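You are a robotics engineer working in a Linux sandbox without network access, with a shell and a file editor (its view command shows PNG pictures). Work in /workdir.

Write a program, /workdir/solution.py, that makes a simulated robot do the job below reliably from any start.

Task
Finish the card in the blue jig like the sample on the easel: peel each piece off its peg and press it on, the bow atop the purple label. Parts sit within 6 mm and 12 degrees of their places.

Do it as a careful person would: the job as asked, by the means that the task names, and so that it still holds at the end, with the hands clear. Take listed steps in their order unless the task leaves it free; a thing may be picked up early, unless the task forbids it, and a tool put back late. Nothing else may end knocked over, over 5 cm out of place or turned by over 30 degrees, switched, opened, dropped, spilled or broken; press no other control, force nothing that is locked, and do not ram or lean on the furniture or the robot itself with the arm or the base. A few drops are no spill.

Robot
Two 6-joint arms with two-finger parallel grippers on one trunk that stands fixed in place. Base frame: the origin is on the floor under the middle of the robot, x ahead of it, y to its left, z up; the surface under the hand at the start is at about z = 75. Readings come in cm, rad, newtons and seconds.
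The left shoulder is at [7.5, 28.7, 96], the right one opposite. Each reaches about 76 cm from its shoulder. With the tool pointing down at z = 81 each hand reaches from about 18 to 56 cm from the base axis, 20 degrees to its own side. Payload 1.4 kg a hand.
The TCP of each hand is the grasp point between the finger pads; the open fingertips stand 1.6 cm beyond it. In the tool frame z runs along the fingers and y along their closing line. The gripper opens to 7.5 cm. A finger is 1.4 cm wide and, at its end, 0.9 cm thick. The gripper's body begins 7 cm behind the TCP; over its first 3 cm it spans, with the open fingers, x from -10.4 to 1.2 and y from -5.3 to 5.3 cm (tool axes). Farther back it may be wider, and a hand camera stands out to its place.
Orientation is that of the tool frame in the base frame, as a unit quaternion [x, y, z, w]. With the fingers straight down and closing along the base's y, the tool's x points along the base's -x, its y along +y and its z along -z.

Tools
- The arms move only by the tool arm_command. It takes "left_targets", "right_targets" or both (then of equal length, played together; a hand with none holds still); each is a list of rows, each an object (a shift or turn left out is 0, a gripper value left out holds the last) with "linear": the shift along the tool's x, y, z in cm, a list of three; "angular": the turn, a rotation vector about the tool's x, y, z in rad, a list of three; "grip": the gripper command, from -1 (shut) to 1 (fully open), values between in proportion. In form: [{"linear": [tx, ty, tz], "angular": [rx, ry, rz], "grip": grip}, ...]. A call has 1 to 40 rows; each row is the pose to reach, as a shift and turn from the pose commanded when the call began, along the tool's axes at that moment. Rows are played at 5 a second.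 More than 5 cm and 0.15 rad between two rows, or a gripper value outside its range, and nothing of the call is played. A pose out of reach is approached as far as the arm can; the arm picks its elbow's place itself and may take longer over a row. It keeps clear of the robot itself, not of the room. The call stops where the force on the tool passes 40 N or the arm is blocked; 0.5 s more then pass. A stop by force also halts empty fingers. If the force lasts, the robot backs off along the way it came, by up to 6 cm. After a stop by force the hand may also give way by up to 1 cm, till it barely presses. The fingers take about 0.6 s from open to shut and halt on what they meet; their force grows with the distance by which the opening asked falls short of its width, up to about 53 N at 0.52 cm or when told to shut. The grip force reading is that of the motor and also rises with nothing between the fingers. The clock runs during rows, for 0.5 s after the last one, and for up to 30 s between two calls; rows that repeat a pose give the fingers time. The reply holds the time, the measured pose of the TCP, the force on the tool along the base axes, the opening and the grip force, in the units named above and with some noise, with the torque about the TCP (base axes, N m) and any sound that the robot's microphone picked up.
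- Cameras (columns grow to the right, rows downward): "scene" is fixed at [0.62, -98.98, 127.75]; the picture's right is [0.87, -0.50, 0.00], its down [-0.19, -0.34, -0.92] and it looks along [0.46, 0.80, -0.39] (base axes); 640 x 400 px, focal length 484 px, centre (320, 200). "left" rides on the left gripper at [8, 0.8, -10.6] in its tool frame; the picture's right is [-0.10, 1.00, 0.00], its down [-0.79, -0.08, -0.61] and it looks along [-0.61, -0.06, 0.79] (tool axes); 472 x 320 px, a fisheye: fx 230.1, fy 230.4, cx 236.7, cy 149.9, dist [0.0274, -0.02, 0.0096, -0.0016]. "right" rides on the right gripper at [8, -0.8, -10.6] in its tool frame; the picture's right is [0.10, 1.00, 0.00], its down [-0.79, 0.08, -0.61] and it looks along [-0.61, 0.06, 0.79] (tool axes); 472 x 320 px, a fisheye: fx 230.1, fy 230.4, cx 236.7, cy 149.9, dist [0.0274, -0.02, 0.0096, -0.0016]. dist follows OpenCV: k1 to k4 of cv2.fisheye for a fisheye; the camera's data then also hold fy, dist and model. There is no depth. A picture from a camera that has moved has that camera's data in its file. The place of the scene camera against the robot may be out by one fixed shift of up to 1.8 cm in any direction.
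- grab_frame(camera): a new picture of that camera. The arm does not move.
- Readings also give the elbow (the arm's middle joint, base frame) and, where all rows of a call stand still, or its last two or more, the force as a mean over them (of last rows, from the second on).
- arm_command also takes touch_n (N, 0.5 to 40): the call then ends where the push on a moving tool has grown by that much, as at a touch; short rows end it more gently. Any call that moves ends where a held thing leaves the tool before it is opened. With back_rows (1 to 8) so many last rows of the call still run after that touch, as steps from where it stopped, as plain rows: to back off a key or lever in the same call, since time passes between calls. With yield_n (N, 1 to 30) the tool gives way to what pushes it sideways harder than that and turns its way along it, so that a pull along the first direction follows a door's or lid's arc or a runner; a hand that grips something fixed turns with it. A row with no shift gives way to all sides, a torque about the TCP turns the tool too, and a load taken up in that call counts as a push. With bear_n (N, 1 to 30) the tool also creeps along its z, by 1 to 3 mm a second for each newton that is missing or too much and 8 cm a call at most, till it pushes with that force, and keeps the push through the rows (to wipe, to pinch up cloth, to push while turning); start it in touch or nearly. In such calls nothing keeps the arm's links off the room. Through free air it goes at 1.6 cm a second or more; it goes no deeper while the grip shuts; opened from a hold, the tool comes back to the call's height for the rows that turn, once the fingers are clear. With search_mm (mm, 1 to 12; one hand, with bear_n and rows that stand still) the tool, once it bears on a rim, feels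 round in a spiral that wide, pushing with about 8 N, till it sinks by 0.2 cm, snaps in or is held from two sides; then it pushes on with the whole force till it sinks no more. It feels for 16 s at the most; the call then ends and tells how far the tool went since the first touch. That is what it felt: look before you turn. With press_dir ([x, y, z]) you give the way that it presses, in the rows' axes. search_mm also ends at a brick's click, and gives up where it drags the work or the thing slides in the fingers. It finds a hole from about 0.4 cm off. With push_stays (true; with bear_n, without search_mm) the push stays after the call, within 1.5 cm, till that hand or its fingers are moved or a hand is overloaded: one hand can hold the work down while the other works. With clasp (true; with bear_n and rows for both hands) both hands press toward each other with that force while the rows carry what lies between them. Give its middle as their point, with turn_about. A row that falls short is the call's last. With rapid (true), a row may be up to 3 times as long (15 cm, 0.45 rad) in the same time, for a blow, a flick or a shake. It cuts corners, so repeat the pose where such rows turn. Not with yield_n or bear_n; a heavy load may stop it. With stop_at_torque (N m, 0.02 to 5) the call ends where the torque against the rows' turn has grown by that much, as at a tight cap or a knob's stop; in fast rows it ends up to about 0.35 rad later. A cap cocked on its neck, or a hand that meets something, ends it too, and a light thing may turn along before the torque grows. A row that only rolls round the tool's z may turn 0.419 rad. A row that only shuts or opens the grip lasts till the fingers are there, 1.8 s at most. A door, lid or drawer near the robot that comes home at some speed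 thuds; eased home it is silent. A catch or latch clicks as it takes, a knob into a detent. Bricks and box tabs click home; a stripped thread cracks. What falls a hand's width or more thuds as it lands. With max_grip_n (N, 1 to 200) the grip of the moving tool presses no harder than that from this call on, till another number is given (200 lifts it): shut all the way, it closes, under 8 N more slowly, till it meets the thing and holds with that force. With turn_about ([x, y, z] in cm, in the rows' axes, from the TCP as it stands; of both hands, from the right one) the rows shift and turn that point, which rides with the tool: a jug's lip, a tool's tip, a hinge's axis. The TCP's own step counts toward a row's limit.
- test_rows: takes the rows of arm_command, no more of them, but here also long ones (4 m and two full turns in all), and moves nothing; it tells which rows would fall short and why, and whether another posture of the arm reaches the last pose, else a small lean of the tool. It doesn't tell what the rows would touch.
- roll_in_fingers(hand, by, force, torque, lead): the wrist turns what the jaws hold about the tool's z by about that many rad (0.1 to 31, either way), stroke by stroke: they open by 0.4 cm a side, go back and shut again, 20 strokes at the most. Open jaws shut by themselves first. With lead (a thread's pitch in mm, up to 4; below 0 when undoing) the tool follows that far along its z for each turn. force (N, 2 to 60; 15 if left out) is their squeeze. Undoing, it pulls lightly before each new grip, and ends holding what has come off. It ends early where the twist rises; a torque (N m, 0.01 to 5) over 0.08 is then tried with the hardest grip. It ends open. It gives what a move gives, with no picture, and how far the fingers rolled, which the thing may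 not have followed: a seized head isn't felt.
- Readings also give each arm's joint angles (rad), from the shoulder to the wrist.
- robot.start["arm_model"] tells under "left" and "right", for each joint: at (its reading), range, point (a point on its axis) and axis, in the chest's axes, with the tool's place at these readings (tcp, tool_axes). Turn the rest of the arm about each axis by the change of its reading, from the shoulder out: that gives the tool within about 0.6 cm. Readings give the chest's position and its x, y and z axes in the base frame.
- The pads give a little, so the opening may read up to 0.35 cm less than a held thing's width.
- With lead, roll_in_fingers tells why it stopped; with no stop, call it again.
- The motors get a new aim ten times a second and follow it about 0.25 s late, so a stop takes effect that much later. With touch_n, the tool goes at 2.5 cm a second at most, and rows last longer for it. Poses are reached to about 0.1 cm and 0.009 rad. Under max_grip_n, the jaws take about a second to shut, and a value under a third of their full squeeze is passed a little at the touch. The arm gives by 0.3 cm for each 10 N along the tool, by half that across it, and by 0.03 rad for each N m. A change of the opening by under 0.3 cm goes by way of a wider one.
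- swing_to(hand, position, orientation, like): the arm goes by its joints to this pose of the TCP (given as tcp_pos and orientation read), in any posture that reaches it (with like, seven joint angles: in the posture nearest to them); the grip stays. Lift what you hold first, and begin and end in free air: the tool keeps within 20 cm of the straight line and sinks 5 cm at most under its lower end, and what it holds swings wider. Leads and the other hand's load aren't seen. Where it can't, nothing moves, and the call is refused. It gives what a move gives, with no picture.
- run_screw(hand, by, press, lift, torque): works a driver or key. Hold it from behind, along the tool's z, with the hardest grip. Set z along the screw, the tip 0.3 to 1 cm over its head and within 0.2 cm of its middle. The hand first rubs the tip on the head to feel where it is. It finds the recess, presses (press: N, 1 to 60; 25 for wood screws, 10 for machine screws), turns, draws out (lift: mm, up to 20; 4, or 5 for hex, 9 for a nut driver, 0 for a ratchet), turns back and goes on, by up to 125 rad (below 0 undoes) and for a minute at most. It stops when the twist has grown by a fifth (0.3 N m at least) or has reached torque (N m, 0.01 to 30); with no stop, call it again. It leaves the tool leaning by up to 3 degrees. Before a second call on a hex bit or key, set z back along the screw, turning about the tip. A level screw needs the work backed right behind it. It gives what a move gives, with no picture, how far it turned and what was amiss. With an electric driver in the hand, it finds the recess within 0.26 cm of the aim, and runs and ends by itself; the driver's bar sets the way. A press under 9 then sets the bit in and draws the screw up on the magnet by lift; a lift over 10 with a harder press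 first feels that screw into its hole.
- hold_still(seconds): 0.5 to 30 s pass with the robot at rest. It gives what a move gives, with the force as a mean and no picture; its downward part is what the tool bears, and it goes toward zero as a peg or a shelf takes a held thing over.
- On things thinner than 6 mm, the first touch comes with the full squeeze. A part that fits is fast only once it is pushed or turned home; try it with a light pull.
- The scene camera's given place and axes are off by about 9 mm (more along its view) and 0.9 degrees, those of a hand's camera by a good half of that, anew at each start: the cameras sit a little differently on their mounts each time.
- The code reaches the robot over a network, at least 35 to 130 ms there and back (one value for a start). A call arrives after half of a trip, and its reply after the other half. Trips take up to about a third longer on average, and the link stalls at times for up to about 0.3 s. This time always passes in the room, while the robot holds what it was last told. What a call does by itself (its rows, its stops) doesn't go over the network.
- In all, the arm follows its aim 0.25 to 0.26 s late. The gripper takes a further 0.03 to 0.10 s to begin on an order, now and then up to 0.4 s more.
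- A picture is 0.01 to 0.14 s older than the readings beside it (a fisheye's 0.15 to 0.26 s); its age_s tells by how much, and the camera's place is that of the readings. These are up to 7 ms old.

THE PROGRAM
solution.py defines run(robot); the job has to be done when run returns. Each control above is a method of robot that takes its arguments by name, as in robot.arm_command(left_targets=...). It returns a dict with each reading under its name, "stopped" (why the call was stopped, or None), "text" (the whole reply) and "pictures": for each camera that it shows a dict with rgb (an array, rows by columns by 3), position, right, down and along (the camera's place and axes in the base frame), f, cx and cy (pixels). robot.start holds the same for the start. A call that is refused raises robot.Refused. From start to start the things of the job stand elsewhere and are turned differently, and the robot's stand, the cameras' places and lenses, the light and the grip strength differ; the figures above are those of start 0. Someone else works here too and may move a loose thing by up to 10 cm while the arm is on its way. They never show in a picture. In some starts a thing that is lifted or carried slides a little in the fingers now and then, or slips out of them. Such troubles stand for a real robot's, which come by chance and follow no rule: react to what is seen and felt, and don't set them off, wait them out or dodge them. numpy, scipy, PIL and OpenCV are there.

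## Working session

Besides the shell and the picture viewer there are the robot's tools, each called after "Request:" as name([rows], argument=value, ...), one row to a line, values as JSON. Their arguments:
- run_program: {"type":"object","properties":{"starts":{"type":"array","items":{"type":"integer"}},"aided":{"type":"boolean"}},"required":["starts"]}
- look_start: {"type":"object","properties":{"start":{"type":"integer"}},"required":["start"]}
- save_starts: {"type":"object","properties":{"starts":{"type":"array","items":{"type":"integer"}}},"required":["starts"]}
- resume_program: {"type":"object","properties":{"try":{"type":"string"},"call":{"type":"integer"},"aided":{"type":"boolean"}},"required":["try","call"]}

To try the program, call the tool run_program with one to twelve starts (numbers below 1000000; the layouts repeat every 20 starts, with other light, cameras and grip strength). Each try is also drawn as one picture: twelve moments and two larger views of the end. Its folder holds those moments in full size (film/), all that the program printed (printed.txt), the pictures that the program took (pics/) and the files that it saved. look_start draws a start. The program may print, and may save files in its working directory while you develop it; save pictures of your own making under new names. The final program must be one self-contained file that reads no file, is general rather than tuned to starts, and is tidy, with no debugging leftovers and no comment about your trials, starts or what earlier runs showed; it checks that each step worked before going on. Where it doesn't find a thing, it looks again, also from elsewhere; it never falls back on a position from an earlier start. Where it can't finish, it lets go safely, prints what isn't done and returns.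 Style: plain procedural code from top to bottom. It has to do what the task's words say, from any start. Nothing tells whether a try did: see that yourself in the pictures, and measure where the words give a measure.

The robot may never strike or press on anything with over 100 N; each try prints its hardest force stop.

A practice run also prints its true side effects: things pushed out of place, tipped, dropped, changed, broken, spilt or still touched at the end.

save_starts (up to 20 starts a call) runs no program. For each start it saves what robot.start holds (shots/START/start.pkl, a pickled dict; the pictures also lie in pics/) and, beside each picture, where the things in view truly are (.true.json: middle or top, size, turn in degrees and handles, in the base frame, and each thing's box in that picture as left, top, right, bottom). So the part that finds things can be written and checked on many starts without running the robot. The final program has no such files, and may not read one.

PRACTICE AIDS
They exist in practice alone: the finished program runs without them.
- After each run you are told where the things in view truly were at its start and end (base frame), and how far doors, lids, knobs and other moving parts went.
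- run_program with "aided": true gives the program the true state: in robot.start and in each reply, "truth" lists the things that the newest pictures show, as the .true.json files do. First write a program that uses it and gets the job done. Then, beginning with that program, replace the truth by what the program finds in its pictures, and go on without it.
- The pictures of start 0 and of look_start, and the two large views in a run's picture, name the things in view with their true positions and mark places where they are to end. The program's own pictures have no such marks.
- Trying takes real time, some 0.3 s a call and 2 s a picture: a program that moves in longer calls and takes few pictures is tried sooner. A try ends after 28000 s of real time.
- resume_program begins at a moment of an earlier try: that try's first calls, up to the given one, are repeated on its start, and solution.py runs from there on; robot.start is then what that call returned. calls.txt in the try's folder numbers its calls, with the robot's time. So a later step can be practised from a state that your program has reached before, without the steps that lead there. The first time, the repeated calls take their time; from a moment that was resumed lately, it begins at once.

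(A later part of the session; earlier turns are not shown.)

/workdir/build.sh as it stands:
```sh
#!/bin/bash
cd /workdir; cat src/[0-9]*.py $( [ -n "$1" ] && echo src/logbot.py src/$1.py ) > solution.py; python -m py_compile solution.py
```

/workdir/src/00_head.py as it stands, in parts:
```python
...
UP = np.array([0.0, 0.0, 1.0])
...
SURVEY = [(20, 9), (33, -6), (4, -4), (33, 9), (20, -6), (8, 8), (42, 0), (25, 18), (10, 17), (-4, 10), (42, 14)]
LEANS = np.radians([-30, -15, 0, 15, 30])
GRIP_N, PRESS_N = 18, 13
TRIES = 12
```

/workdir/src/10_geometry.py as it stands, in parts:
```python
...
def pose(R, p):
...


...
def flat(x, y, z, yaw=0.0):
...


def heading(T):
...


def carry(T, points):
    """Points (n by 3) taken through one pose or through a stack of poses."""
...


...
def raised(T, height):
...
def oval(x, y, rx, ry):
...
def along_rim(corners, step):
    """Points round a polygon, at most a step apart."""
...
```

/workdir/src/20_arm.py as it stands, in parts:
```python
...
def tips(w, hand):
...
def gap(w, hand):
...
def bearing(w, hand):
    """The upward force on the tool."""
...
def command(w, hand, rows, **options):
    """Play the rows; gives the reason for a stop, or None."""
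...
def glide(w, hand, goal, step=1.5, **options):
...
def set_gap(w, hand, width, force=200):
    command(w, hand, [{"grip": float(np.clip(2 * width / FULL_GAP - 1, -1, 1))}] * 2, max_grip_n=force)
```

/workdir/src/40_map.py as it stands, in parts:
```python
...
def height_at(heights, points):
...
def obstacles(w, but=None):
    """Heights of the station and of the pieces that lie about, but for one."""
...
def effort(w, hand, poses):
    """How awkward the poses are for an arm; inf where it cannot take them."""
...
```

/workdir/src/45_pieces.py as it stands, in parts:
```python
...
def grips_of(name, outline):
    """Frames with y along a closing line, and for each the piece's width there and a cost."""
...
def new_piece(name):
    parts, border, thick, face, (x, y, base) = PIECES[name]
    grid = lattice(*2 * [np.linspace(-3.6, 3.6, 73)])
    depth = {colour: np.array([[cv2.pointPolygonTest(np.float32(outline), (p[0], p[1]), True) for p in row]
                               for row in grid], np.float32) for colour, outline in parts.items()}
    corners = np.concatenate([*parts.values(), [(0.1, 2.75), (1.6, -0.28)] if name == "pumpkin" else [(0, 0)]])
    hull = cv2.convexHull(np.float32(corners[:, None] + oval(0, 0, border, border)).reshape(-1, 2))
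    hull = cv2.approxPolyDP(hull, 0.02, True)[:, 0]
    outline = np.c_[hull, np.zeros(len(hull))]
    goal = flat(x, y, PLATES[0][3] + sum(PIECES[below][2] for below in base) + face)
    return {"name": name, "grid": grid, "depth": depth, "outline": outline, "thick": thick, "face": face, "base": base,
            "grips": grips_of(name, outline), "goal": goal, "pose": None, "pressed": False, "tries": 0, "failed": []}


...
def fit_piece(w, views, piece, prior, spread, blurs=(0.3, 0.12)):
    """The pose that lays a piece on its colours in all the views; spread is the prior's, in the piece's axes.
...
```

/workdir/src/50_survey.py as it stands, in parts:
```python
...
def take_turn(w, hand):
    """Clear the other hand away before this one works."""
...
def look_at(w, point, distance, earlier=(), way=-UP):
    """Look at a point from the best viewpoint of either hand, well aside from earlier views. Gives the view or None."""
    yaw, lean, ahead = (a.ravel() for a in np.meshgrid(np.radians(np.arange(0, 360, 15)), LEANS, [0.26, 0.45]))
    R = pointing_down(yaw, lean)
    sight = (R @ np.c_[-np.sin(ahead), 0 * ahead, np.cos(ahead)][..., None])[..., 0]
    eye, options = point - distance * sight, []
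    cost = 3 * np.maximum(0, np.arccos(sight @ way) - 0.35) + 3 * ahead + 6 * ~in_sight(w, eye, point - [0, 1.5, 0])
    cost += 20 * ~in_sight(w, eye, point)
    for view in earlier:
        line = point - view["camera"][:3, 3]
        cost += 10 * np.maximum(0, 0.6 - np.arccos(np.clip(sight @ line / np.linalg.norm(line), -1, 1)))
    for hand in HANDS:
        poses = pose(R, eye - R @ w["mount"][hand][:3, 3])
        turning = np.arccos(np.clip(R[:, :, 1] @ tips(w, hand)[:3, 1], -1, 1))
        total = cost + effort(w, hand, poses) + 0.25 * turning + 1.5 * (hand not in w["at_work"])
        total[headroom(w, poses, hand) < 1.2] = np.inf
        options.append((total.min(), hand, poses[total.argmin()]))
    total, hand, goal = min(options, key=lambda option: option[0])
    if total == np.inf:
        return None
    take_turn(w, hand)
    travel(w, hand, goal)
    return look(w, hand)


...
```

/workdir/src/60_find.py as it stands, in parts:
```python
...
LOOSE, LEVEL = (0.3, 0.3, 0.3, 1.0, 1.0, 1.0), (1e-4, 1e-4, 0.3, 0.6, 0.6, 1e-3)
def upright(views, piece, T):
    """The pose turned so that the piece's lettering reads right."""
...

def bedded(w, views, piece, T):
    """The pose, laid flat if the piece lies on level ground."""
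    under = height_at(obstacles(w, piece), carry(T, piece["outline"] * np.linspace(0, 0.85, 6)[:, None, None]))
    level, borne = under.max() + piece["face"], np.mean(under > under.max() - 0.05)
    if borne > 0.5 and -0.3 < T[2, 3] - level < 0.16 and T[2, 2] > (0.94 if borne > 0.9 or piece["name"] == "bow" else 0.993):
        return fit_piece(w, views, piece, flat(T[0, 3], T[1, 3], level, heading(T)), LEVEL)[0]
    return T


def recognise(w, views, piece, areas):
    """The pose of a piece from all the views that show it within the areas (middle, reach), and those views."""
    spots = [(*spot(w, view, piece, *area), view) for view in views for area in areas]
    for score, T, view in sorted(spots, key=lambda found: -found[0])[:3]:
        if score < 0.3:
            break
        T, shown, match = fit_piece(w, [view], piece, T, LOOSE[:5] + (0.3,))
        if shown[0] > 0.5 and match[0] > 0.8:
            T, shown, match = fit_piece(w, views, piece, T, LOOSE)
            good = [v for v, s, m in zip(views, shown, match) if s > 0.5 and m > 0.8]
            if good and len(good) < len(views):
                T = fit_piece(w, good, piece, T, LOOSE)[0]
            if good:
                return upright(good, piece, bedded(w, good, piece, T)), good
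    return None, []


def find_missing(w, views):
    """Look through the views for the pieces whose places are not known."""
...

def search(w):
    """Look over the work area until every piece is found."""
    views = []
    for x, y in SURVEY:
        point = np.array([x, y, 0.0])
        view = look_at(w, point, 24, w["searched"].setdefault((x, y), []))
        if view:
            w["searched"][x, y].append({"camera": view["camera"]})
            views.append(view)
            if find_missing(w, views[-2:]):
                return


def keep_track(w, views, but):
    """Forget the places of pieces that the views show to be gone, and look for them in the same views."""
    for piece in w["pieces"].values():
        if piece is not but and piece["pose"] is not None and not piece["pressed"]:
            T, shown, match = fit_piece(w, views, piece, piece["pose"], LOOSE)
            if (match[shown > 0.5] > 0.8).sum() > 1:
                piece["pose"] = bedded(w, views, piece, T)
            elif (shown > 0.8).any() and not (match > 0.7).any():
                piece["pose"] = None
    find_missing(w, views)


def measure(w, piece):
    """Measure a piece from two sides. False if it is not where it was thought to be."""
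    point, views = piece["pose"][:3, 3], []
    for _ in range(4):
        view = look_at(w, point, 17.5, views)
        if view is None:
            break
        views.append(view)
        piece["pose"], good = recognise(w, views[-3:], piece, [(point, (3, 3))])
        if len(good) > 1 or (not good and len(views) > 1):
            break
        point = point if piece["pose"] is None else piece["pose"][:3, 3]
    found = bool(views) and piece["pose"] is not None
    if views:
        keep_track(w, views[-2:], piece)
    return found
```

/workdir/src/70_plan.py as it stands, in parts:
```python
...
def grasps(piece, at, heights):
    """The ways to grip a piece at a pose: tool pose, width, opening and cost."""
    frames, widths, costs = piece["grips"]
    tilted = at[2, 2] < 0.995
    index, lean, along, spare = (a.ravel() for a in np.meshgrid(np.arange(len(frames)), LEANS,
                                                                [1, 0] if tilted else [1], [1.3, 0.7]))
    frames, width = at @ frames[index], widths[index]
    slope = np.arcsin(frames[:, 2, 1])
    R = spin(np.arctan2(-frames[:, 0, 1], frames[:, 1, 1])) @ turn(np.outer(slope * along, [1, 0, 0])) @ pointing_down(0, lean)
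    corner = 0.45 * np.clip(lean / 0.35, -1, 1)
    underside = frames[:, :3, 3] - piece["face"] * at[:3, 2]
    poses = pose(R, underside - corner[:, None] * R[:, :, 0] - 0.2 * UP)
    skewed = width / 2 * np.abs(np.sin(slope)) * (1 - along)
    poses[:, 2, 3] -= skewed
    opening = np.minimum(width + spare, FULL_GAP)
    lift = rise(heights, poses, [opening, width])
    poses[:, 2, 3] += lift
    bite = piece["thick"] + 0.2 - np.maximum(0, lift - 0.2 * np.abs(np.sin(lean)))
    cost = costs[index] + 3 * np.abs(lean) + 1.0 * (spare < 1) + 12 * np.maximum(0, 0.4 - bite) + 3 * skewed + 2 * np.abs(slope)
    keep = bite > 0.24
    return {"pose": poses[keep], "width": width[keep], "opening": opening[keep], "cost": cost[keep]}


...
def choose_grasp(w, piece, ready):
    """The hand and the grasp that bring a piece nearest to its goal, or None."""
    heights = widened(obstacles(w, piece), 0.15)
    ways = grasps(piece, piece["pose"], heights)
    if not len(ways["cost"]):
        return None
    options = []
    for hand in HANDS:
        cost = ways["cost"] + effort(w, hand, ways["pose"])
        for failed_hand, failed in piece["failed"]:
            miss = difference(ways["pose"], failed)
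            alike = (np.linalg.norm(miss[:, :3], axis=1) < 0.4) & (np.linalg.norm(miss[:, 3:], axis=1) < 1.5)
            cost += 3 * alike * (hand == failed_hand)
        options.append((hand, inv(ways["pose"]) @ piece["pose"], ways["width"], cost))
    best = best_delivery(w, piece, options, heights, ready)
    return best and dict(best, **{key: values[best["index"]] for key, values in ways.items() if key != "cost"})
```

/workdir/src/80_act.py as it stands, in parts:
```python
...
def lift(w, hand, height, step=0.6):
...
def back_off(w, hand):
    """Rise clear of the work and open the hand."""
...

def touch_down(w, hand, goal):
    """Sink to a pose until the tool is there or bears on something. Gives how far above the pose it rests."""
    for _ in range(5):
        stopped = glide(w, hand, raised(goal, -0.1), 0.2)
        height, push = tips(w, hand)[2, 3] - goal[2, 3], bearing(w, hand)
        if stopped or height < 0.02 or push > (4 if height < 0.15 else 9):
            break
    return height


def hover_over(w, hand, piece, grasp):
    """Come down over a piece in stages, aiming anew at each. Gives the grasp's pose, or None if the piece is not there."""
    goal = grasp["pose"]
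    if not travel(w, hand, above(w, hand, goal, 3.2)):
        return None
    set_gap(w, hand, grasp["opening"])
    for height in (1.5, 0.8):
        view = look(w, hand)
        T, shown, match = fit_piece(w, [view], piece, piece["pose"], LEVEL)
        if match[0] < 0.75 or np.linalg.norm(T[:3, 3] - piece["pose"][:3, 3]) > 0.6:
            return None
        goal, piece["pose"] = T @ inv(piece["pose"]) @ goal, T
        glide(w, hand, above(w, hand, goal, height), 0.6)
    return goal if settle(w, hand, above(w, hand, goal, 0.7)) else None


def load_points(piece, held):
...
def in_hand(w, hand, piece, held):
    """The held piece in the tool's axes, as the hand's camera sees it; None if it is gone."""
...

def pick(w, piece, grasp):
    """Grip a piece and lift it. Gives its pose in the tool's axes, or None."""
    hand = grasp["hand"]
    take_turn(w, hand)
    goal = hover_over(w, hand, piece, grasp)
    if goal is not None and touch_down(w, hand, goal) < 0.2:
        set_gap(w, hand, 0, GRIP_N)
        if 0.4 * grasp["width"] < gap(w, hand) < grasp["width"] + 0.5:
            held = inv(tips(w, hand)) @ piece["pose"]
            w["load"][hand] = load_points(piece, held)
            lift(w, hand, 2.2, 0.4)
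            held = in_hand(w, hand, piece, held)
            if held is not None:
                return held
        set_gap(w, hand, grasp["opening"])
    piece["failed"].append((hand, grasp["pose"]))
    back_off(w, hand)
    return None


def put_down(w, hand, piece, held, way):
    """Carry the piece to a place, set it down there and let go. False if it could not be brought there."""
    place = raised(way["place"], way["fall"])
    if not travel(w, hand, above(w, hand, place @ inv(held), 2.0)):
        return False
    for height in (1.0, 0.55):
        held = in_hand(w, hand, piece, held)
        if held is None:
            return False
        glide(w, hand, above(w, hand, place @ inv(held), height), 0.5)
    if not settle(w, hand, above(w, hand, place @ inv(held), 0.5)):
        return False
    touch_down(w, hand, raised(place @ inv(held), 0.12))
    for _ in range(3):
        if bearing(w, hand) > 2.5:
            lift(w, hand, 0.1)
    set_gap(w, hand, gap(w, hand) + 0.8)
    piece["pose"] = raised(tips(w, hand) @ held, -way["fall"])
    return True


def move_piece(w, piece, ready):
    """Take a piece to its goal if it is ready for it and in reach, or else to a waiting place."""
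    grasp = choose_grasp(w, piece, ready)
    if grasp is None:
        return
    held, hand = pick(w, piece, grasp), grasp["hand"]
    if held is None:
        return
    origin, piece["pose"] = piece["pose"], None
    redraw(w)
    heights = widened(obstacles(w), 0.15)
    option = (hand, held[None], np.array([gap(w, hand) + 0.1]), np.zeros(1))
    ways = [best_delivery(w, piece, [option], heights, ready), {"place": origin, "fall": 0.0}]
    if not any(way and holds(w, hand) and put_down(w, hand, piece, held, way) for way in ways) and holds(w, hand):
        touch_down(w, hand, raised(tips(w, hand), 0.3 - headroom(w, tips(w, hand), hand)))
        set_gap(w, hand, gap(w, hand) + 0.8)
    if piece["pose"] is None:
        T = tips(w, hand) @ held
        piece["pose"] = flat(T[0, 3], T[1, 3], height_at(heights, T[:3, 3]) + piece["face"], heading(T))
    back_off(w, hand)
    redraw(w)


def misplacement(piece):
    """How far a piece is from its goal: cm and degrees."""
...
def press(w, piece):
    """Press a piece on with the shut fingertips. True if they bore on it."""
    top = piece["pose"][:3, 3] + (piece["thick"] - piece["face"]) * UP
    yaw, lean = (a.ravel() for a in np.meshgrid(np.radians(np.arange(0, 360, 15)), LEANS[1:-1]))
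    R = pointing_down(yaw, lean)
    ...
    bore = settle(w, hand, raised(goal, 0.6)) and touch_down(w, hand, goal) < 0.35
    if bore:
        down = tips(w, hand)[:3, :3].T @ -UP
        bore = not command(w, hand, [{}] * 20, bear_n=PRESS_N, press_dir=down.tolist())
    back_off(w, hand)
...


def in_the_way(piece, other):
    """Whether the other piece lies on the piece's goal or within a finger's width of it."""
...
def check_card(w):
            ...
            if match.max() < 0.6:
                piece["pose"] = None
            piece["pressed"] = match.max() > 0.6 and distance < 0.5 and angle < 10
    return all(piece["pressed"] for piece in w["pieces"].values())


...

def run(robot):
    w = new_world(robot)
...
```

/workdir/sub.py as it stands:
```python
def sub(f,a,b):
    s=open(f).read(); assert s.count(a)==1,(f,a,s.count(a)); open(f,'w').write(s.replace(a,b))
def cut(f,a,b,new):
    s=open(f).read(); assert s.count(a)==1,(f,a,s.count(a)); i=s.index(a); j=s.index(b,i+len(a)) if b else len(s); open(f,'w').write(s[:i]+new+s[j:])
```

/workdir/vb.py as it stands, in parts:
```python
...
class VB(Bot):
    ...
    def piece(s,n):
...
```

```bash
cd /workdir && grep -B4 -A4 -E '^  touch' runs/028_start3/log.txt | grep -E '#|touch' | grep -v look | cut -c1-150 | head -120
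```

```text
    #42 l n3 [ 0.03 -0.08  0.64] -> (7.34 5.87 1.56 y-16 t3) F [1 0 1] gap 4.1 0.1  
    #43 l n6 [ 0.02 -0.04  0.89] -> (7.35 5.91 0.79 y-16 t2) F [ 3 -2  4] gap 4.1 0.0  
  touch 0.04
    #44 l n2 [] max_g=18 -> (7.26 5.52 0.88 y-17 t4) F [2 0 4] gap 2.76 16.6  
    #45 l n7 [-0.02  0.15 -2.19] -> (7.44 5.77 2.80 y-17 t3) F [ 3  0 -2] gap 2.76 16.5  
    #55 l n3 [-0.15 -0.21  0.49] -> (1.92 -1.90 1.61 y175 t15) F [-1  1 -2] gap 2.76 16.5  
    #56 l n2 [-0.03 -0.14  0.06] -> (1.93 -2.08 1.56 y175 t15) F [ 2 -1 -2] gap 2.76 15.9  
    #57 l n4 [-0.11  0.03  0.49] -> (1.88 -2.12 1.23 y176 t15) F [-2  2  1] gap 2.76 15.6  
    #58 l n2 [-0.07  0.07  0.15] -> (1.94 -1.98 1.00 y176 t15) F [0 0 2] gap 2.76 15.6  
  touch -0.16
    #59 l n2 [] max_g=200 -> (2.00 -1.88 1.00 y176 t15) F [ 2 -1  3] gap 3.54 0.0  
PUT bat ok (2.12 -1.74 1.16 y-0 t1) #59
    #60 l n7 [ 0.86  0.14 -3.07] -> (1.87 -1.84 3.94 y176 t15) F [ 0  0 -1] gap 3.55 0.0  
    #61 l n2 [] max_g=200 -> (1.91 -1.89 4.01 y176 t15) F [ 0  0 -2] gap 7.5 0.1  
    #75 l n3 [0.09 0.03 0.81] -> (2.09 -2.12 1.56 y-96 t0) F [0 0 2] gap 6.09 0.3  
    #76 l n6 [0.04 0.   0.85] -> (2.08 -2.07 0.92 y-96 t0) F [ 3 -2  7] gap 6.08 0.0  
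  touch 0.12
    #77 l n2 [] max_g=18 -> (2.31 -2.10 0.84 y-96 t1) F [1 0 6] gap 4.65 14.7  
    #78 l n7 [-0.01  0.02 -2.2 ] -> (2.09 -2.24 2.77 y-97 t0) F [ 1  0 -2] gap 4.65 15.1  
    #87 l n3 [ 0.08 -0.02  0.6 ] -> (2.03 -2.15 1.32 y-89 t1) F [ 0 -1  1] gap 4.65 14.5  
    #88 l n4 [-0.05  0.01  0.44] -> (2.08 -2.03 0.89 y-89 t1) F [-2  1  1] gap 4.65 14.7  
  touch -0.09
    #89 l n2 [] max_g=200 -> (2.11 -2.03 0.83 y-89 t1) F [-1  1  2] gap 5.46 0.1  
PUT bat ok (2.13 -1.83 1.18 y-0 t0) #89
    #90 l n7 [-0.04  0.01 -3.2 ] -> (2.03 -2.03 3.99 y-89 t1) F [ 0  0 -1] gap 5.46 0.0  
    #91 l n2 [] max_g=200 -> (2.05 -2.07 4.00 y-89 t1) F [ 0  0 -2] gap 7.46 0.0  
    #101 l n2 [] max_g=10 -> (2.13 -1.68 3.70 y-120 t1) F [0 0 0] gap 0.02 0.0  
    #102 l n4 [ 0.07 -0.    1.51] -> (2.07 -1.67 2.28 y-120 t0) F [-2  0  1] gap 0.02 0.0  
    #103 l n2 [ 0.05 -0.03  0.48] -> (1.99 -1.69 1.82 y-120 t0) F [0 0 2] gap 0.02 0.1  
    #104 l n5 [-0.02 -0.1   0.72] -> (1.99 -1.80 1.17 y-120 t0) F [-2  0  8] gap 0.02 0.1  
  touch -0.03
    #105 l n20 [] bear_=13 -> (2.01 -1.76 1.14 y-120 t0) F [ 1 -1 15] gap 0.02 0.1  
    #106 l n7 [ 0.02  0.09 -3.2 ] -> (2.01 -1.80 3.64 y-120 t0) F [ 1  0 -3] gap 0.02 0.0  
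    #107 l n2 [] max_g=200 -> (2.04 -1.76 3.70 y-120 t0) F [-1  1  0] gap 7.51 0.0  
PRESS bat True #107
    #121 l n3 [ 0.06 -0.09  0.82] -> (4.64 -7.07 1.62 y-179 t0) F [0 0 1] gap 4.9 0.0  
    #122 l n6 [-0.05 -0.03  0.92] -> (4.59 -7.18 0.81 y-179 t0) F [-2  1  7] gap 4.9 0.0  
  touch 0.01
    #123 l n2 [] max_g=18 -> (4.50 -6.86 0.72 y-179 t0) F [ 1 -1  5] gap 3.48 15.1  
    #124 l n7 [ 0.03  0.07 -2.21] -> (4.56 -7.05 2.67 y-179 t0) F [ 0  0 -1] gap 3.45 14.0  
    #133 l n2 [-0.13 -0.03  0.34] -> (22.98 -0.09 1.15 y-107 t2) F [-2  2 -2] gap 3.45 14.2  
    #134 l n4 [-0.02 -0.02  0.51] -> (23.02 -0.09 1.04 y-107 t2) F [-2  5  4] gap 3.45 14.2  
    #135 l n4 [0.   0.04 0.4 ] -> (22.89 0.00 0.96 y-107 t2) F [-2  2  8] gap 3.45 14.1  
    #136 l n3 [ 0.04 -0.12  0.31] -> (22.87 -0.06 0.92 y-107 t2) F [-1  2 12] gap 3.45 16.2  
  touch 0.18
    #137 l n2 [-0.01  0.   -0.1 ] -> (22.92 -0.13 0.92 y-107 t2) F [-2  4 12] gap 3.45 16.2  
    #138 l n2 [-0.01  0.   -0.1 ] -> (22.96 -0.06 0.96 y-107 t2) F [ 0  2 10] gap 3.45 15.9  
    #139 l n2 [-0.01  0.   -0.1 ] -> (22.87 -0.02 0.96 y-107 t2) F [-3  5  9] gap 3.45 15.8  
    #140 l n2 [] max_g=200 -> (23.17 -0.06 0.97 y-107 t2) F [-1  1  9] gap 4.22 0.0  
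    #163 r n3 [0.2  0.01 0.78] -> (19.24 -1.28 1.65 y-133 t15) F [ 0 -1  2] gap 2.91 0.1  
    #164 r n6 [0.22 0.02 0.88] -> (19.11 -1.31 0.87 y-133 t15) F [-1 -2  5] gap 2.91 0.1  
  touch 0.03
    #165 r n2 [] max_g=18 -> (19.49 -1.65 0.79 y-133 t15) F [-1 -1  6] gap 1.49 14.6  
    #166 r n7 [-0.53  0.05 -2.13] -> (19.11 -1.31 2.75 y-133 t15) F [ 1  0 -2] gap 1.49 15.3  
    #177 r n2 [-0.13 -0.09 -0.17] -> (2.80 -4.79 1.78 y1 t17) F [-2 -4  0] gap 1.49 14.7  
    #178 r n2 [0.23 0.04 0.06] -> (3.15 -4.84 1.46 y0 t16) F [2 4 0] gap 1.49 15.0  
    #179 r n2 [-0.19 -0.01 -0.13] -> (2.81 -4.78 1.91 y1 t17) F [0 0 2] gap 1.49 14.8  
    #180 r n5 [0.41 0.06 0.65] -> (3.14 -4.84 1.12 y1 t16) F [2 0 1] gap 1.49 14.4  
  touch -0.15
    #181 r n2 [] max_g=200 -> (3.11 -4.79 1.17 y1 t16) F [0 0 3] gap 2.31 0.1  
PUT banner ok (2.14 -4.79 1.22 y-0 t0) #181
    #182 r n7 [-0.95 -0.04 -3.06] -> (3.15 -4.70 4.12 y0 t16) F [-1  0 -2] gap 2.32 0.0  
    #183 r n2 [] max_g=200 -> (3.14 -4.79 4.27 y1 t16) F [-1 -1 -1] gap 7.49 0.1  
    #196 r n2 [-0.03 -0.09  0.15] -> (2.06 -5.01 1.73 y-105 t0) F [ 4  8 -2] gap 0.0 0.1  
    #197 r n2 [-0.01 -0.11 -0.07] -> (2.23 -5.00 1.66 y-105 t0) F [1 4 0] gap 0.0 0.1  
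    #198 r n4 [0.03 0.03 0.56] -> (2.13 -5.04 1.23 y-105 t0) F [-2 -4  1] gap 0.0 0.0  
    #199 r n2 [-0.03 -0.05  0.13] -> (2.27 -4.94 1.15 y-105 t0) F [-2 -4  2] gap 0.0 0.1  
  touch -0.05
    #200 r n20 [] bear_=13 -> (2.20 -5.13 0.97 y-105 t1) F [ 1 -1 15] gap 0.0 0.0  
    #201 r n7 [ 0.11  0.03 -3.2 ] -> (2.26 -5.22 3.03 y-105 t0) F [ 3  4 -1] gap 0.0 0.0  
    #202 r n2 [] max_g=200 -> (2.28 -5.16 3.04 y-105 t1) F [0 0 0] gap 7.49 0.2  
PRESS banner True #202
    #222 r n3 [ 0.3  -0.07  0.76] -> (39.52 0.14 0.97 y-39 t15) F [0 0 2] gap 7.18 0.1  
    #223 r n6 [ 0.19 -0.08  0.88] -> (39.43 0.28 0.20 y-39 t15) F [-3 -1  7] gap 7.18 0.1  
  touch 0.03
    #224 r n2 [] max_g=18 -> (39.33 0.19 0.19 y-39 t15) F [-2  0  8] gap 5.8 14.3  
    #225 r n7 [-0.57  0.03 -2.11] -> (39.38 0.43 2.14 y-39 t15) F [-4  0  1] gap 5.8 15.3  
    #245 l n3 [-0.39  0.15  0.68] -> (6.83 1.31 1.87 y135 t31) F [-2  2  1] gap 5.12 0.0  
    #246 l n6 [-0.47  0.15  0.67] -> (6.82 1.34 1.60 y136 t32) F [-2 -3 11] gap 5.09 0.0  
  touch 0.47
    #247 l n7 [ 1.65 -0.48 -2.71] -> (6.85 1.47 4.10 y136 t31) F [ 0  0 -1] gap 5.09 0.0  
    #248 l n2 [] max_g=200 -> (6.89 1.34 4.08 y136 t31) F [ 1 -2 -1] gap 7.49 0.0  
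PICK pumpkin FAILED #248
    #249 l n9 [-6.38  1.44 -2.57] -> (12.91 -2.18 3.18 y165 t30) F [-1  4  1] gap 7.49 0.0  
    #263 l n2 [0.04 0.08 0.26] -> (7.14 1.03 1.31 y127 t10) F [0 0 1] gap 5.08 0.0  
    #264 l n5 [-0.01  0.13  0.78] -> (7.17 1.06 0.65 y127 t10) F [0 0 3] gap 5.1 0.1  
    #265 l n2 [-0.   -0.04  0.14] -> (7.20 1.04 0.63 y127 t10) F [ 1 -3  7] gap 5.1 0.0  
  touch 0.01
    #266 l n2 [] max_g=18 -> (7.18 1.05 0.54 y127 t10) F [ 1 -2  5] gap 3.63 15.8  
    #267 l n7 [ 0.06 -0.38 -2.17] -> (7.09 1.11 2.52 y127 t10) F [ 0 -1 -1] gap 3.63 15.7  
    #276 l n3 [0.19 0.04 0.62] -> (-2.83 -4.55 1.88 y-103 t6) F [0 2 2] gap 3.63 15.2  
    #277 l n4 [ 0.1  -0.1   0.53] -> (-2.82 -4.64 1.33 y-103 t6) F [0 1 3] gap 3.63 15.2  
  touch -0.10
    #278 l n2 [-0.01  0.01 -0.1 ] -> (-2.82 -4.64 1.33 y-103 t6) F [0 1 2] gap 3.63 14.7  
    #279 l n2 [] max_g=200 -> (-2.99 -4.63 1.41 y-104 t6) F [1 2 3] gap 4.36 0.0  
PUT pumpkin ok (-2.88 -3.18 1.29 y-0 t1) #279
    #280 l n7 [-0.31  0.22 -3.19] -> (-2.92 -4.64 4.45 y-103 t6) F [ 0  0 -2] gap 4.39 0.1  
    #291 l n2 [] max_g=10 -> (-2.78 -3.00 3.84 y-120 t0) F [0 0 0] gap 0.01 0.0  
    #292 l n4 [0.15 0.04 1.65] -> (-2.95 -3.07 2.30 y-120 t0) F [-1  0  2] gap 0.01 0.1  
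    #293 l n2 [ 0.01 -0.04  0.5 ] -> (-2.98 -3.08 1.78 y-120 t0) F [0 0 2] gap 0.01 0.2  
    #294 l n5 [-0.02 -0.07  0.68] -> (-2.99 -3.12 1.23 y-120 t0) F [-1  0  8] gap 0.01 0.1  
  touch 0.03
    #295 l n20 [] bear_=13 -> (-3.04 -3.13 1.20 y-120 t1) F [ 0  0 15] gap 0.01 0.1  
    #296 l n7 [ 0.08  0.09 -3.2 ] -> (-3.01 -3.22 3.78 y-120 t0) F [ 0  0 -2] gap 0.01 0.0  
    #297 l n2 [] max_g=200 -> (-2.96 -3.19 3.92 y-120 t0) F [ 0  0 -1] gap 7.47 0.0  
PRESS pumpkin True #297
    #311 l n3 [ 0.38 -0.03  0.9 ] -> (22.07 9.25 1.40 y-133 t16) F [-4  2  1] gap 7.18 0.0  
    #312 l n6 [0.2  0.08 0.91] -> (22.07 9.26 0.54 y-133 t16) F [-4  3  4] gap 7.17 0.0  
  touch -0.02
    #313 l n2 [] max_g=18 -> (22.24 9.15 0.55 y-133 t16) F [ 1 -1  3] gap 5.7 14.5  
    #314 l n7 [-0.57 -0.15 -2.12] -> (22.16 9.21 2.43 y-133 t16) F [ 5 -4  0] gap 5.7 14.9  
    #323 l n3 [ 0.22 -0.21  0.41] -> (0.28 3.59 1.56 y-116 t21) F [0 0 2] gap 5.7 14.4  
    #324 l n4 [ 0.17 -0.06  0.41] -> (0.22 3.62 1.26 y-116 t21) F [-1  0  4] gap 5.7 14.7  
  touch 0.05
    #325 l n2 [-0.03  0.01 -0.09] -> (0.26 3.70 1.30 y-116 t22) F [0 0 1] gap 5.7 14.1  
    #326 l n2 [] max_g=200 -> (0.02 3.73 1.33 y-116 t21) F [0 1 2] gap 6.48 0.0  
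PUT moon ok (-0.11 3.35 1.43 y20 t1) #326
    #327 l n7 [-1.11  0.3  -2.98] -> (0.12 3.67 4.39 y-116 t21) F [ 0  1 -2] gap 6.52 0.1  
    #338 l n2 [] max_g=10 -> (0.11 3.48 3.89 y-120 t0) F [ 0  0 -1] gap 0.01 0.0  
    #339 l n4 [ 0.17 -0.06  1.69] -> (-0.03 3.26 2.30 y-120 t0) F [ 0 -1  1] gap 0.01 0.1  
```

```bash
cd /workdir && awk '/^MEASURE pumpkin try 1/,/^MEASURE pumpkin try 5/' runs/028_start12/log.txt | cut -c1-170
```

```text
MEASURE pumpkin try 1 True (35.79 -0.05 0.40 y-87 t0) true(35.8 -0.1 0.2 y-87 t0) miss 38.58 87 #158
GRASP pumpkin ready True right cost 8.7 final 1 fall 0.40 w 3.9/5.2 lean 29 (34.73 -0.06 0.33 y-163 t30)
    #159 r n30 [-0.46 -0.61  3.09] -> (34.76 -0.21 3.96 y-134 t23) F [3 1 0] gap 7.51 0.0  
    #160 r n7 [0.26 0.28 0.47] -> (34.66 -0.21 3.44 y-162 t30) F [ 4  2 -1] gap 7.51 0.2  
    #161 r n2 [] max_g=200 -> (34.63 -0.14 3.44 y-163 t30) F [2 1 0] gap 5.2 0.1  
   look #163 r agree 131/69 (34.75 -0.02 3.53 y-163 t29) rest [ 0.4  -0.37 -0.17  0.07 -0.08  0.07]
   fit pumpkin (35.79 -0.08 0.40 y-87 t0) [1.] [0.93]
    #164 r n4 [ 0.93 -0.04  1.43] -> (34.79 -0.16 1.86 y-163 t30) F [-2 -2  0] gap 5.2 0.1  
   look #166 r agree 121/82 (34.78 -0.06 1.87 y-163 t30) rest [ 0.49 -0.41 -0.13  0.12 -0.04  0.08]
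   fit pumpkin (35.79 -0.07 0.40 y-87 t0) [1.] [0.92]
    #167 r n3 [ 0.44 -0.    0.61] -> (34.83 -0.09 0.93 y-163 t30) F [ 2  1 -1] gap 5.2 0.0  
  hover (34.73 -0.09 0.33 y-163 t30) (35.79 -0.07 0.40 y-87 t0) true(35.8 -0.1 0.2 y-87 t0)
    #168 r n5 [0.45 0.04 0.55] -> (34.68 -0.04 0.42 y-163 t30) F [ 0 -1  1] gap 5.2 0.0  
    #169 r n3 [ 0.08 -0.05  0.19] -> (34.73 -0.09 0.31 y-163 t30) F [-1 -1  5] gap 5.2 0.0  
  touch -0.02
    #170 r n2 [] max_g=18 -> (34.75 -0.11 0.37 y-163 t30) F [-2 -1  5] gap 2.69 0.0 stopped in row 1 (right hand): the held  ['stopped in row 1 (right hand): the held thi
    #171 r n7 [-1.18 -0.03 -1.85] -> (34.81 -0.07 2.40 y-164 t30) F [ 1 -1 -2] gap 0.0 0.0  
   look #173 r agree 135/80 (34.75 -0.07 2.39 y-164 t30) rest [ 0.41 -0.46 -0.09  0.09  0.02  0.07]
  held (-0.88 -0.26 0.48 y-78 t30) -> None gap 0.0 at None true(46.6 4.4 0.2 y-33 t0)
    #174 r n2 [] max_g=200 -> (34.75 -0.07 2.39 y-164 t30) F [ 1  0 -2] gap 5.18 0.2  
    #175 r n7 [-1.72 -0.03 -2.69] -> (34.74 -0.06 5.58 y-164 t30) F [ 1  0 -1] gap 5.18 0.0  
    #176 r n2 [] max_g=200 -> (34.76 -0.10 5.58 y-163 t30) F [ 0  0 -1] gap 7.5 0.0  
PICK pumpkin FAILED #176
    #177 r n13 [-5.42 -0.19  5.64] -> (40.75 1.73 4.20 y-165 t30) F [0 0 1] gap 7.5 0.1  
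   look #179 r agree 98/48 (40.59 2.05 4.55 y-164 t30) rest [ 0.41 -0.75 -0.25  0.29  0.13  0.3 ]
    #180 r n11 [ 5.74  0.02 -0.21] -> (36.74 0.58 6.76 y-165 t15) F [ 1  0 -1] gap 7.5 0.0  
   look #182 r agree 115/47 (36.59 0.50 6.85 y-165 t15) rest [ 0.44 -0.32  0.04 -0.04  0.14  0.12]
MEASURE pumpkin try 2 False (46.52 4.42 0.40 y-33 t0) true(46.6 4.4 0.2 y-33 t0)  #182
    #183 r n9 [-14.06   1.6    5.87] -> (50.58 6.14 5.33 y-165 t15) F [-4  1  0] gap 7.5 0.1  
   look #185 r agree 0/100 (50.58 6.14 5.33 y-165 t15) rest [ 0.44 -0.32  0.04 -0.04  0.14  0.12]
   fit pumpkin (46.81 4.07 0.40 y-33 t0) [1.] [0.96]
    #186 r n14 [ 4.84 -0.23 -0.47] -> (46.26 5.05 6.78 y-90 t15) F [ 5  0 -1] gap 7.5 0.0  
   look #188 r agree 169/73 (46.01 5.07 6.89 y-90 t15) rest [ 0.45  0.01 -0.11  0.01  0.22  0.11]
MEASURE pumpkin try 3 True (46.69 4.12 0.80 y-33 t3) true(46.6 4.4 0.2 y-33 t0) miss 49.88 33 #188
GRASP pumpkin ready True right cost 7.8 final 1 fall 0.29 w 5.8/7.1 lean 29 (46.39 4.41 0.43 y-47 t30)
    #189 r n11 [ 1.6  -0.66  3.23] -> (46.44 4.39 3.55 y-48 t30) F [ 3  0 -1] gap 7.5 0.1  
    #190 r n2 [] max_g=200 -> (46.44 4.38 3.61 y-48 t30) F [ 1  0 -2] gap 7.07 0.2  
   look #192 r agree 338/237 (46.12 4.61 3.89 y-47 t30) rest [-0.12  0.09  0.51  0.18  0.3   0.28]
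   fit pumpkin (46.80 4.32 0.80 y-32 t3) [1.] [0.96]
    #193 r n5 [ 1.14 -0.3   1.61] -> (46.47 4.61 2.05 y-47 t30) F [0 0 2] gap 7.07 0.0  
   look #195 r agree 262/205 (46.45 4.74 2.15 y-46 t30) rest [-0.23  0.01  0.66  0.26  0.27  0.35]
   fit pumpkin (46.85 4.34 0.80 y-32 t3) [1.] [0.95]
    #196 r n3 [ 0.57 -0.01  0.76] -> (46.62 4.66 1.16 y-46 t30) F [-1  0  1] gap 7.07 0.1  
  hover (46.55 4.63 0.43 y-46 t30) (46.85 4.34 0.80 y-32 t3) true(46.6 4.4 0.2 y-33 t0)
    #197 r n6 [0.36 0.07 0.75] -> (46.62 4.61 0.50 y-46 t30) F [-1  1  6] gap 7.06 0.0  
  touch 0.07
    #198 r n2 [] max_g=18 -> (46.54 4.83 0.57 y-46 t31) F [-1 -1  5] gap 5.07 15.5  
    #199 r n7 [-1.05  0.01 -1.93] -> (46.52 4.71 2.52 y-46 t31) F [ 5 -2 -2] gap 2.25 0.1  
   look #201 r agree 390/310 (46.77 4.51 2.43 y-47 t31) rest [ 0.04 -0.23  0.13  0.19  0.03  0.34]
  held (0.37 0.12 -0.49 y-16 t28) -> None gap 0.0 at None true(46.9 5.1 0.2 y-33 t0)
    #202 r n2 [] max_g=200 -> (46.76 4.73 2.57 y-46 t31) F [0 0 0] gap 7.02 0.1  
    #203 r n7 [-1.53  0.03 -2.82] -> (46.79 4.62 5.73 y-47 t31) F [-2  1 -2] gap 7.02 0.0  
    #204 r n2 [] max_g=200 -> (46.78 4.62 5.73 y-47 t31) F [-1  0 -2] gap 7.52 0.0  
PICK pumpkin FAILED #204
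    #205 r n10 [-4.02  0.55  0.01] -> (44.56 6.14 6.87 y-45 t0) F [-7 -1  0] gap 7.52 0.0  
   look #207 r agree 356/174 (44.41 6.17 6.91 y-45 t1) rest [ 0.25 -0.05 -0.17  0.04  0.13  0.06]
    #208 r n20 [ 2.09 -1.56  0.16] -> (47.67 5.88 6.89 y-150 t15) F [3 0 0] gap 7.52 0.0  
   look #210 r agree 9/100 (47.67 5.88 6.89 y-150 t15) rest [ 0.25 -0.05 -0.17  0.04  0.13  0.06]
MEASURE pumpkin try 4 True (46.96 4.95 0.95 y-32 t2) true(46.9 5.1 0.2 y-33 t0) miss 50.28 32 #210
GRASP pumpkin ready True right cost 8.9 final 1 fall 0.30 w 5.8/7.1 lean 29 (46.64 5.17 0.57 y-33 t30)
    #211 r n24 [ 1.26 -0.83  3.31] -> (46.69 5.10 3.71 y-34 t29) F [ 4  0 -1] gap 7.52 0.0  
    #212 r n2 [] max_g=200 -> (46.71 5.18 3.71 y-33 t29) F [ 4  0 -1] gap 7.14 0.0  
   look #214 r agree 274/178 (46.48 5.16 4.01 y-33 t29) rest [-0.15 -0.1   0.15 -0.    0.22  0.28]
   fit pumpkin (47.36 4.84 0.95 y-31 t2) [1.] [0.96]
    #215 r n5 [ 1.35 -0.27  1.49] -> (46.90 5.03 2.22 y-32 t30) F [-2  0  1] gap 7.14 0.1  
   look #217 r agree 228/171 (47.10 4.85 2.32 y-33 t30) rest [-0.32 -0.29 -0.68 -0.19  0.02  0.34]
   fit pumpkin (47.53 4.55 0.96 y-31 t2) [1.] [0.96]
    #218 r n3 [ 0.56 -0.03  0.76] -> (47.33 4.78 1.33 y-32 t30) F [-2  2 -2] gap 7.14 0.1  
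    #219 r n2 [-0.06  0.08  0.08] -> (47.25 4.78 1.33 y-31 t30) F [-1  0 -1] gap 7.14 0.1  
  hover (47.21 4.75 0.58 y-32 t30) (47.53 4.55 0.96 y-31 t2) true(46.9 5.1 0.2 y-33 t0)
    #220 r n6 [0.37 0.02 0.75] -> (47.23 4.68 0.58 y-32 t30) F [-1 -1  3] gap 7.14 0.0  
  touch -0.00
    #221 r n2 [] max_g=18 -> (47.15 4.98 0.52 y-31 t30) F [1 0 1] gap 0.0 14.1  
    #222 r n2 [] max_g=200 -> (45.75 2.07 0.96 y-37 t31) F [-7  1 11] gap 6.99 0.1  
    #223 r n7 [-1.47  0.54 -2.81] -> (46.75 4.36 3.61 y-32 t30) F [2 0 0] gap 7.1 0.0  
    #224 r n2 [] max_g=200 -> (46.80 4.35 3.59 y-32 t30) F [ 2 -1 -1] gap 7.47 0.0  
PICK pumpkin FAILED #224
    #225 r n8 [-4.62  0.18 -2.3 ] -> (45.02 5.54 6.90 y-30 t0) F [-5  0  0] gap 7.47 0.1  
   look #227 r agree 202/108 (44.74 5.73 6.95 y-29 t0) rest [ 0.19 -0.12  0.15  0.08  0.25  0.07]
    #228 r n20 [ 2.38 -0.93 -0.03] -> (47.97 5.55 7.15 y-135 t15) F [ 3  1 -1] gap 7.47 0.1  
   look #230 r agree 25/100 (47.96 5.48 7.10 y-135 t15) rest [ 0.19 -0.12  0.15  0.08  0.25  0.07]
MEASURE pumpkin try 5 False (42.95 8.15 0.90 y40 t1) true(42.8 8.3 0.2 y40 t0)  #230
```

```bash
cd /workdir && cp -r src /tmp/src_028 && cat > /tmp/p.py <<'EOF'
from sub import *
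H='src/00_head.py'
sub(H,'LEANS = np.radians([-30, -15, 0, 15, 30])\nGRIP_N, PRESS_N = 18, 13','LEANS = np.radians([-30, -20, -10, 0, 10, 20, 30])\nGRIP_N, PRESS_N = 7.5, 13')
S='src/50_survey.py'
sub(S,"np.meshgrid(np.radians(np.arange(0, 360, 15)), LEANS, [0.26, 0.45]))","np.meshgrid(np.radians(np.arange(0, 360, 15)), LEANS, [0.26, 0.45]))")
sub(S,"""        total = cost + effort(w, hand, poses) + 0.25 * turning + 1.5 * (hand not in w["at_work"])
""","""        total = cost + effort(w, hand, poses) + blindness(w, hand, poses) + 0.25 * turning + 1.5 * (hand not in w["at_work"])
""")
M='src/40_map.py'
open(M,'a').write('''

def blindness(w, hand, poses):
    """A cost for poses from which the camera sees too little of the station to tell where it is."""
    X = carry(inv(poses @ w["mount"][hand]), w["edges"][::4, :3])
    shown = (np.abs(X[..., 0]) < 1.2 * X[..., 2]) & (np.abs(X[..., 1] + 0.1 * X[..., 2]) < 0.6 * X[..., 2])
    return 3 * np.maximum(0, 1 - shown.sum(-1) / 30)
''')
F='src/60_find.py'
cut(F,'def bedded(','def recognise','''def bedded(w, views, piece, T):
    """The pose, laid flat if the piece lies on level ground."""
    under = height_at(obstacles(w, piece), carry(T, piece["outline"] * np.linspace(0, 0.85, 6)[:, None, None]))
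    level, borne = under.max() + piece["face"], np.mean(under > under.max() - 0.05)
    height, tilt = T[2, 3] - level, np.arccos(min(T[2, 2], 1))
    around = height_at(obstacles(w, piece), carry(T, piece["outline"] * np.linspace(0, 1.15, 8)[:, None, None]))
    alone = np.ptp(around) < 0.05 and abs(height) < 0.8
    if alone or (borne > 0.5 and -0.3 < height < 0.16 and tilt < (0.45 if piece["name"] == "bow" else 0.35 if borne > 0.9 else 0.12)):
        return fit_piece(w, views, piece, flat(T[0, 3], T[1, 3], level, heading(T)), LEVEL)[0]
    return T


''')
P='src/70_plan.py'
sub(P,'''    poses = pose(R, underside - corner[:, None] * R[:, :, 0] - 0.2 * UP)
''','''    poses = pose(R, underside - corner[:, None] * R[:, :, 0] - sink * UP)
''')
sub(P,'''    underside = frames[:, :3, 3] - piece["face"] * at[:3, 2]
''','''    underside, sink = frames[:, :3, 3] - piece["face"] * at[:3, 2], -0.12 if piece["name"] == "bow" else 0.2
''')
sub(P,'''    bite = piece["thick"] + 0.2 - np.maximum(0, lift - 0.2 * np.abs(np.sin(lean)))
    cost = costs[index] + 3 * np.abs(lean) + 1.0 * (spare < 1) + 12 * np.maximum(0, 0.4 - bite) + 3 * skewed + 2 * np.abs(slope)
    keep = bite > 0.24
    return {"pose": poses[keep], "width": width[keep], "opening": opening[keep], "cost": cost[keep]}
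''','''    bite = 0.6 - np.maximum(0, lift - 0.2 * np.abs(np.sin(lean)))
    cost = costs[index] + 3 * np.abs(lean) + 14 * lean ** 2 + 1.0 * (spare < 1) + 12 * np.maximum(0, 0.4 - bite)
    cost += 3 * skewed + 2 * np.abs(slope)
    ways = {"pose": poses, "width": width, "opening": opening, "grounded": lift > 0.15, "cost": cost}
    return {key: values[bite > 0.24] for key, values in ways.items()}
''')
sub(P,'''        cost = ways["cost"] + effort(w, hand, ways["pose"])
''','''        cost = ways["cost"] + effort(w, hand, ways["pose"]) + 0.5 * blindness(w, hand, ways["pose"])
''')
A='src/80_act.py'
cut(A,'def touch_down(','def hover_over','''def touch_down(w, hand, goal, beyond=0.0):
    """Sink to a pose, or that far beyond it, until the tool bears on something. Gives how far above the pose it rests."""
    for attempt in range(6):
        stopped = glide(w, hand, raised(goal, -0.1 - min(beyond, 0.15 * attempt)), 0.2)
        height, push = tips(w, hand)[2, 3] - goal[2, 3], bearing(w, hand)
        if stopped or height < 0.02 - beyond or push > (3.5 if height < 0.15 else 8):
            break
    return height


def ease_off(w, hand):
    """Take the arm's weight off whatever the tool bears on."""
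    for _ in range(3):
        if bearing(w, hand) > 2.5:
            lift(w, hand, 0.03 * bearing(w, hand))


''')
cut(A,'def pick(','def put_down','''def pick(w, piece, grasp):
    """Grip a piece and lift it. Gives its pose in the tool's axes, or None."""
    hand = grasp["hand"]
    take_turn(w, hand)
    goal = hover_over(w, hand, piece, grasp)
    if goal is not None and touch_down(w, hand, goal, 0.5 * grasp["grounded"]) < 0.3:
        ease_off(w, hand)
        if not set_gap(w, hand, 0, GRIP_N) and 0.5 * grasp["width"] < gap(w, hand) < grasp["width"] + 0.5:
            held = inv(tips(w, hand)) @ piece["pose"]
            w["load"][hand] = load_points(piece, held)
            if piece["stuck"]:
                twist_loose(w, hand, piece)
            lift(w, hand, 2.2, 0.4)
            held = in_hand(w, hand, piece, held)
            if held is not None:
                return held
        elif gap(w, hand) > 0.6:
            set_gap(w, hand, gap(w, hand) + 0.8)
    piece["failed"].append((hand, grasp["pose"]))
    back_off(w, hand)
    return None


''')
sub(A,'def pick(','''def twist_loose(w, hand, piece):
    """Turn a piece that was pressed on to and fro, so that it comes off without the card."""
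    start = tips(w, hand)
    for angle in (0.12, -0.12, 0.0):
        glide(w, hand, piece["pose"] @ flat(0, 0, 0, angle) @ inv(piece["pose"]) @ start)
    piece["stuck"] = False


def pick(''')
sub(A,'''    for _ in range(3):
        if bearing(w, hand) > 2.5:
            lift(w, hand, 0.1)
''','''    ease_off(w, hand)
''')
sub(A,'LEANS[1:-1]))','LEANS[1:-1]))')
sub(A,'''    if bore:
        down''','''    if bore:
        piece["stuck"] = True
        down''')
sub('src/45_pieces.py','"pose": None, "pressed": False, "tries": 0,','"pose": None, "pressed": False, "stuck": False, "tries": 0,')
sub('src/20_arm.py','''    command(w, hand, [{"grip": float''','''    return command(w, hand, [{"grip": float''')
EOF
PYTHONPATH=. python /tmp/p.py && sed -n '/^def in_the_way/,$p' src/80_act.py | head -5
```

```text
def in_the_way(piece, other):
    """Whether the other piece lies on the piece's goal or within a finger's width of it."""
    goal = carry(piece["goal"], piece["outline"])[:, None, :2] + oval(0, 0, 1.2, 1.2)
    outline = carry(other["pose"], other["outline"])[:, :2]
    return cv2.intersectConvexConvex(cv2.convexHull(np.float32(goal).reshape(-1, 2)), np.float32(outline))[0] > 0
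```

```bash
cd /workdir && cat > /tmp/p.py <<'EOF'
from sub import *
F='src/60_find.py'
cut(F,'def bedded(','def recognise','''def bedded(w, views, piece, T):
    """The pose, laid flat if the piece lies on level ground."""
    rim = along_rim(piece["outline"], 0.3)
    around = height_at(obstacles(w, piece), carry(T, rim * np.linspace(0, 1.15, 9)[:, None, None]))
    under = around[:7]
    level, borne = under.max() + piece["face"], np.mean(under > under.max() - 0.05)
    height, tilt = T[2, 3] - level, np.arccos(min(T[2, 2], 1))
    alone = np.ptp(around) < 0.05 and abs(height) < 0.8
    doubt = 0.45 if piece["name"] == "bow" else 0.35 if borne > 0.9 else 0.12
    if alone or (borne > 0.5 and -0.3 < height < 0.16 and tilt < doubt):
        return fit_piece(w, views, piece, flat(T[0, 3], T[1, 3], level, heading(T)), LEVEL)[0]
    return T


''')
cut(F,'def search(','def keep_track','''def search(w):
    """Look where the missing pieces were last seen, and then all over, until every piece is found."""
    views = []
    for x, y in [p["last"] for p in w["pieces"].values() if p["pose"] is None and p["last"]] + SURVEY:
        view = look_at(w, np.array([x, y, 0.0]), 24, w["searched"].setdefault((x, y), []))
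        if view:
            w["searched"][x, y].append({"camera": view["camera"]})
            views.append(view)
            if find_missing(w, views[-2:]):
                return True
    return False


def lose(piece):
    piece.update(last=tuple(piece["pose"][:2, 3].round()), pose=None, pressed=False)


''')
sub(F,'''                piece["pose"] = None
''','''                lose(piece)
''')
cut(F,'def measure(',None,'''def measure(w, piece):
    """Measure a piece from two sides. False if it is not where it was thought to be."""
    point, views, found = piece["pose"][:3, 3], [], None
    for _ in range(4):
        view = look_at(w, point, 17.5, views)
        if view is None:
            break
        views.append(view)
        found, good = recognise(w, views[-3:], piece, [(point, (3, 3))])
        if len(good) > 1 or (not good and len(views) > 1):
            break
        point = point if found is None else found[:3, 3]
    if views:
        lose(piece)
        piece["pose"] = found
        keep_track(w, views[-2:], piece)
    return found is not None
''')
sub('src/45_pieces.py','''"grips": grips_of(name, outline), "goal": goal, "pose": None, "pressed": False, "stuck": False, "tries": 0, "failed": []}''',
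'''"grips": grips_of(name, outline), "goal": goal, "pose": None, "last": None, "pressed": False, "stuck": False,
            "hemmed": False, "tries": 0, "failed": []}''')
A='src/80_act.py'
sub(A,'''    if grasp is None:
        return
''','''    piece["hemmed"] = grasp is None
    if grasp is None:
        return
''')
cut(A,'def in_the_way(','def run(','''def overlap(piece, at, margin, other):
    """The corners of the area that the other piece shares with the piece, laid at a pose and widened by a margin."""
    rim = carry(at, piece["outline"])[:, None, :2] + oval(0, 0, margin, margin)
    outline = carry(other["pose"], other["outline"])[:, :2]
    area, corners = cv2.intersectConvexConvex(cv2.convexHull(np.float32(rim).reshape(-1, 2)), np.float32(outline))
    return corners[:, 0] if area > 0.1 else None


def lies_on(upper, lower):
    shared = overlap(lower, lower["pose"], 0.0, upper)
    if shared is None:
        return False
    tops = [T[2, 3] - (shared.mean(0) - T[:2, 3]) @ T[:2, 2] / T[2, 2] for T in (upper["pose"], lower["pose"])]
    return tops[0] > tops[1] + 0.15


def next_piece(w):
    """The piece to work on, and whether its goal is ready for it."""
    pieces = w["pieces"]
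    loose = [p for p in pieces.values() if not p["pressed"] and p["pose"] is not None and p["tries"] < TRIES]
    due = [p for p in loose if all(pieces[name]["pressed"] for name in p["base"])]
    if not due:
        return None, False
    piece = due[0]
    for step in range(len(loose)):
        others = [p for p in loose if p is not piece]
        on_goal = [p for p in others if overlap(piece, piece["goal"], 1.2, p) is not None and misplacement(piece)[0] > 0.5]
        beside = [p for p in others if overlap(piece, piece["pose"], 3.0, p) is not None and not p["hemmed"]]
        blocking = [p for p in others if lies_on(p, piece)] + on_goal * (step == 0) + beside * piece["hemmed"]
        if not blocking:
            break
        piece = blocking[0]
    return piece, any(p is piece for p in due) and not on_goal


def lay_pieces(w):
    """Bring the pieces to their places and press them on, as long as there is one to work on."""
    vain_searches = 0
    while True:
        if any(piece["pose"] is None for piece in w["pieces"].values()) and vain_searches < 2:
            vain_searches += not search(w)
        piece, ready = next_piece(w)
        if piece is None:
            return
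        piece["tries"] += 1
        if measure(w, piece):
            distance, angle = misplacement(piece)
            slack = 1 if piece["tries"] < 6 else 1.4
            if ready and distance < 0.3 * slack and angle < 6 * slack:
                piece["pressed"] = press(w, piece)
            else:
                move_piece(w, piece, ready)


def check_card(w):
    """Look the pressed pieces over again; those out of place are to be done anew. True if all are in place."""
    views = []
    for _ in range(2):
        views += filter(None, [look_at(w, np.array([0, 0.5, 1.2]), 21, views)])
    for piece in w["pieces"].values():
        if piece["pressed"] and views:
            T, shown, match = fit_piece(w, views, piece, piece["pose"], LEVEL)
            piece["pose"] = upright(views, piece, T)
            distance, angle = misplacement(piece)
            piece["pressed"] = distance < 0.5 and angle < 10 and all(w["pieces"][name]["pressed"] for name in piece["base"])
            if match.max() < 0.6:
                lose(piece)
    return all(piece["pressed"] for piece in w["pieces"].values())


def finish_card(w):
    """Lay the pieces, and go once more over those that the fingers have since worked beside."""
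    for _ in range(4):
        lay_pieces(w)
        if check_card(w):
            for name in ("bat", "banner", "pumpkin"):
                press(w, w["pieces"][name])
            if check_card(w):
                return


''')
EOF
PYTHONPATH=. python /tmp/p.py && ./build.sh dev && echo ok
```

```text
ok
```

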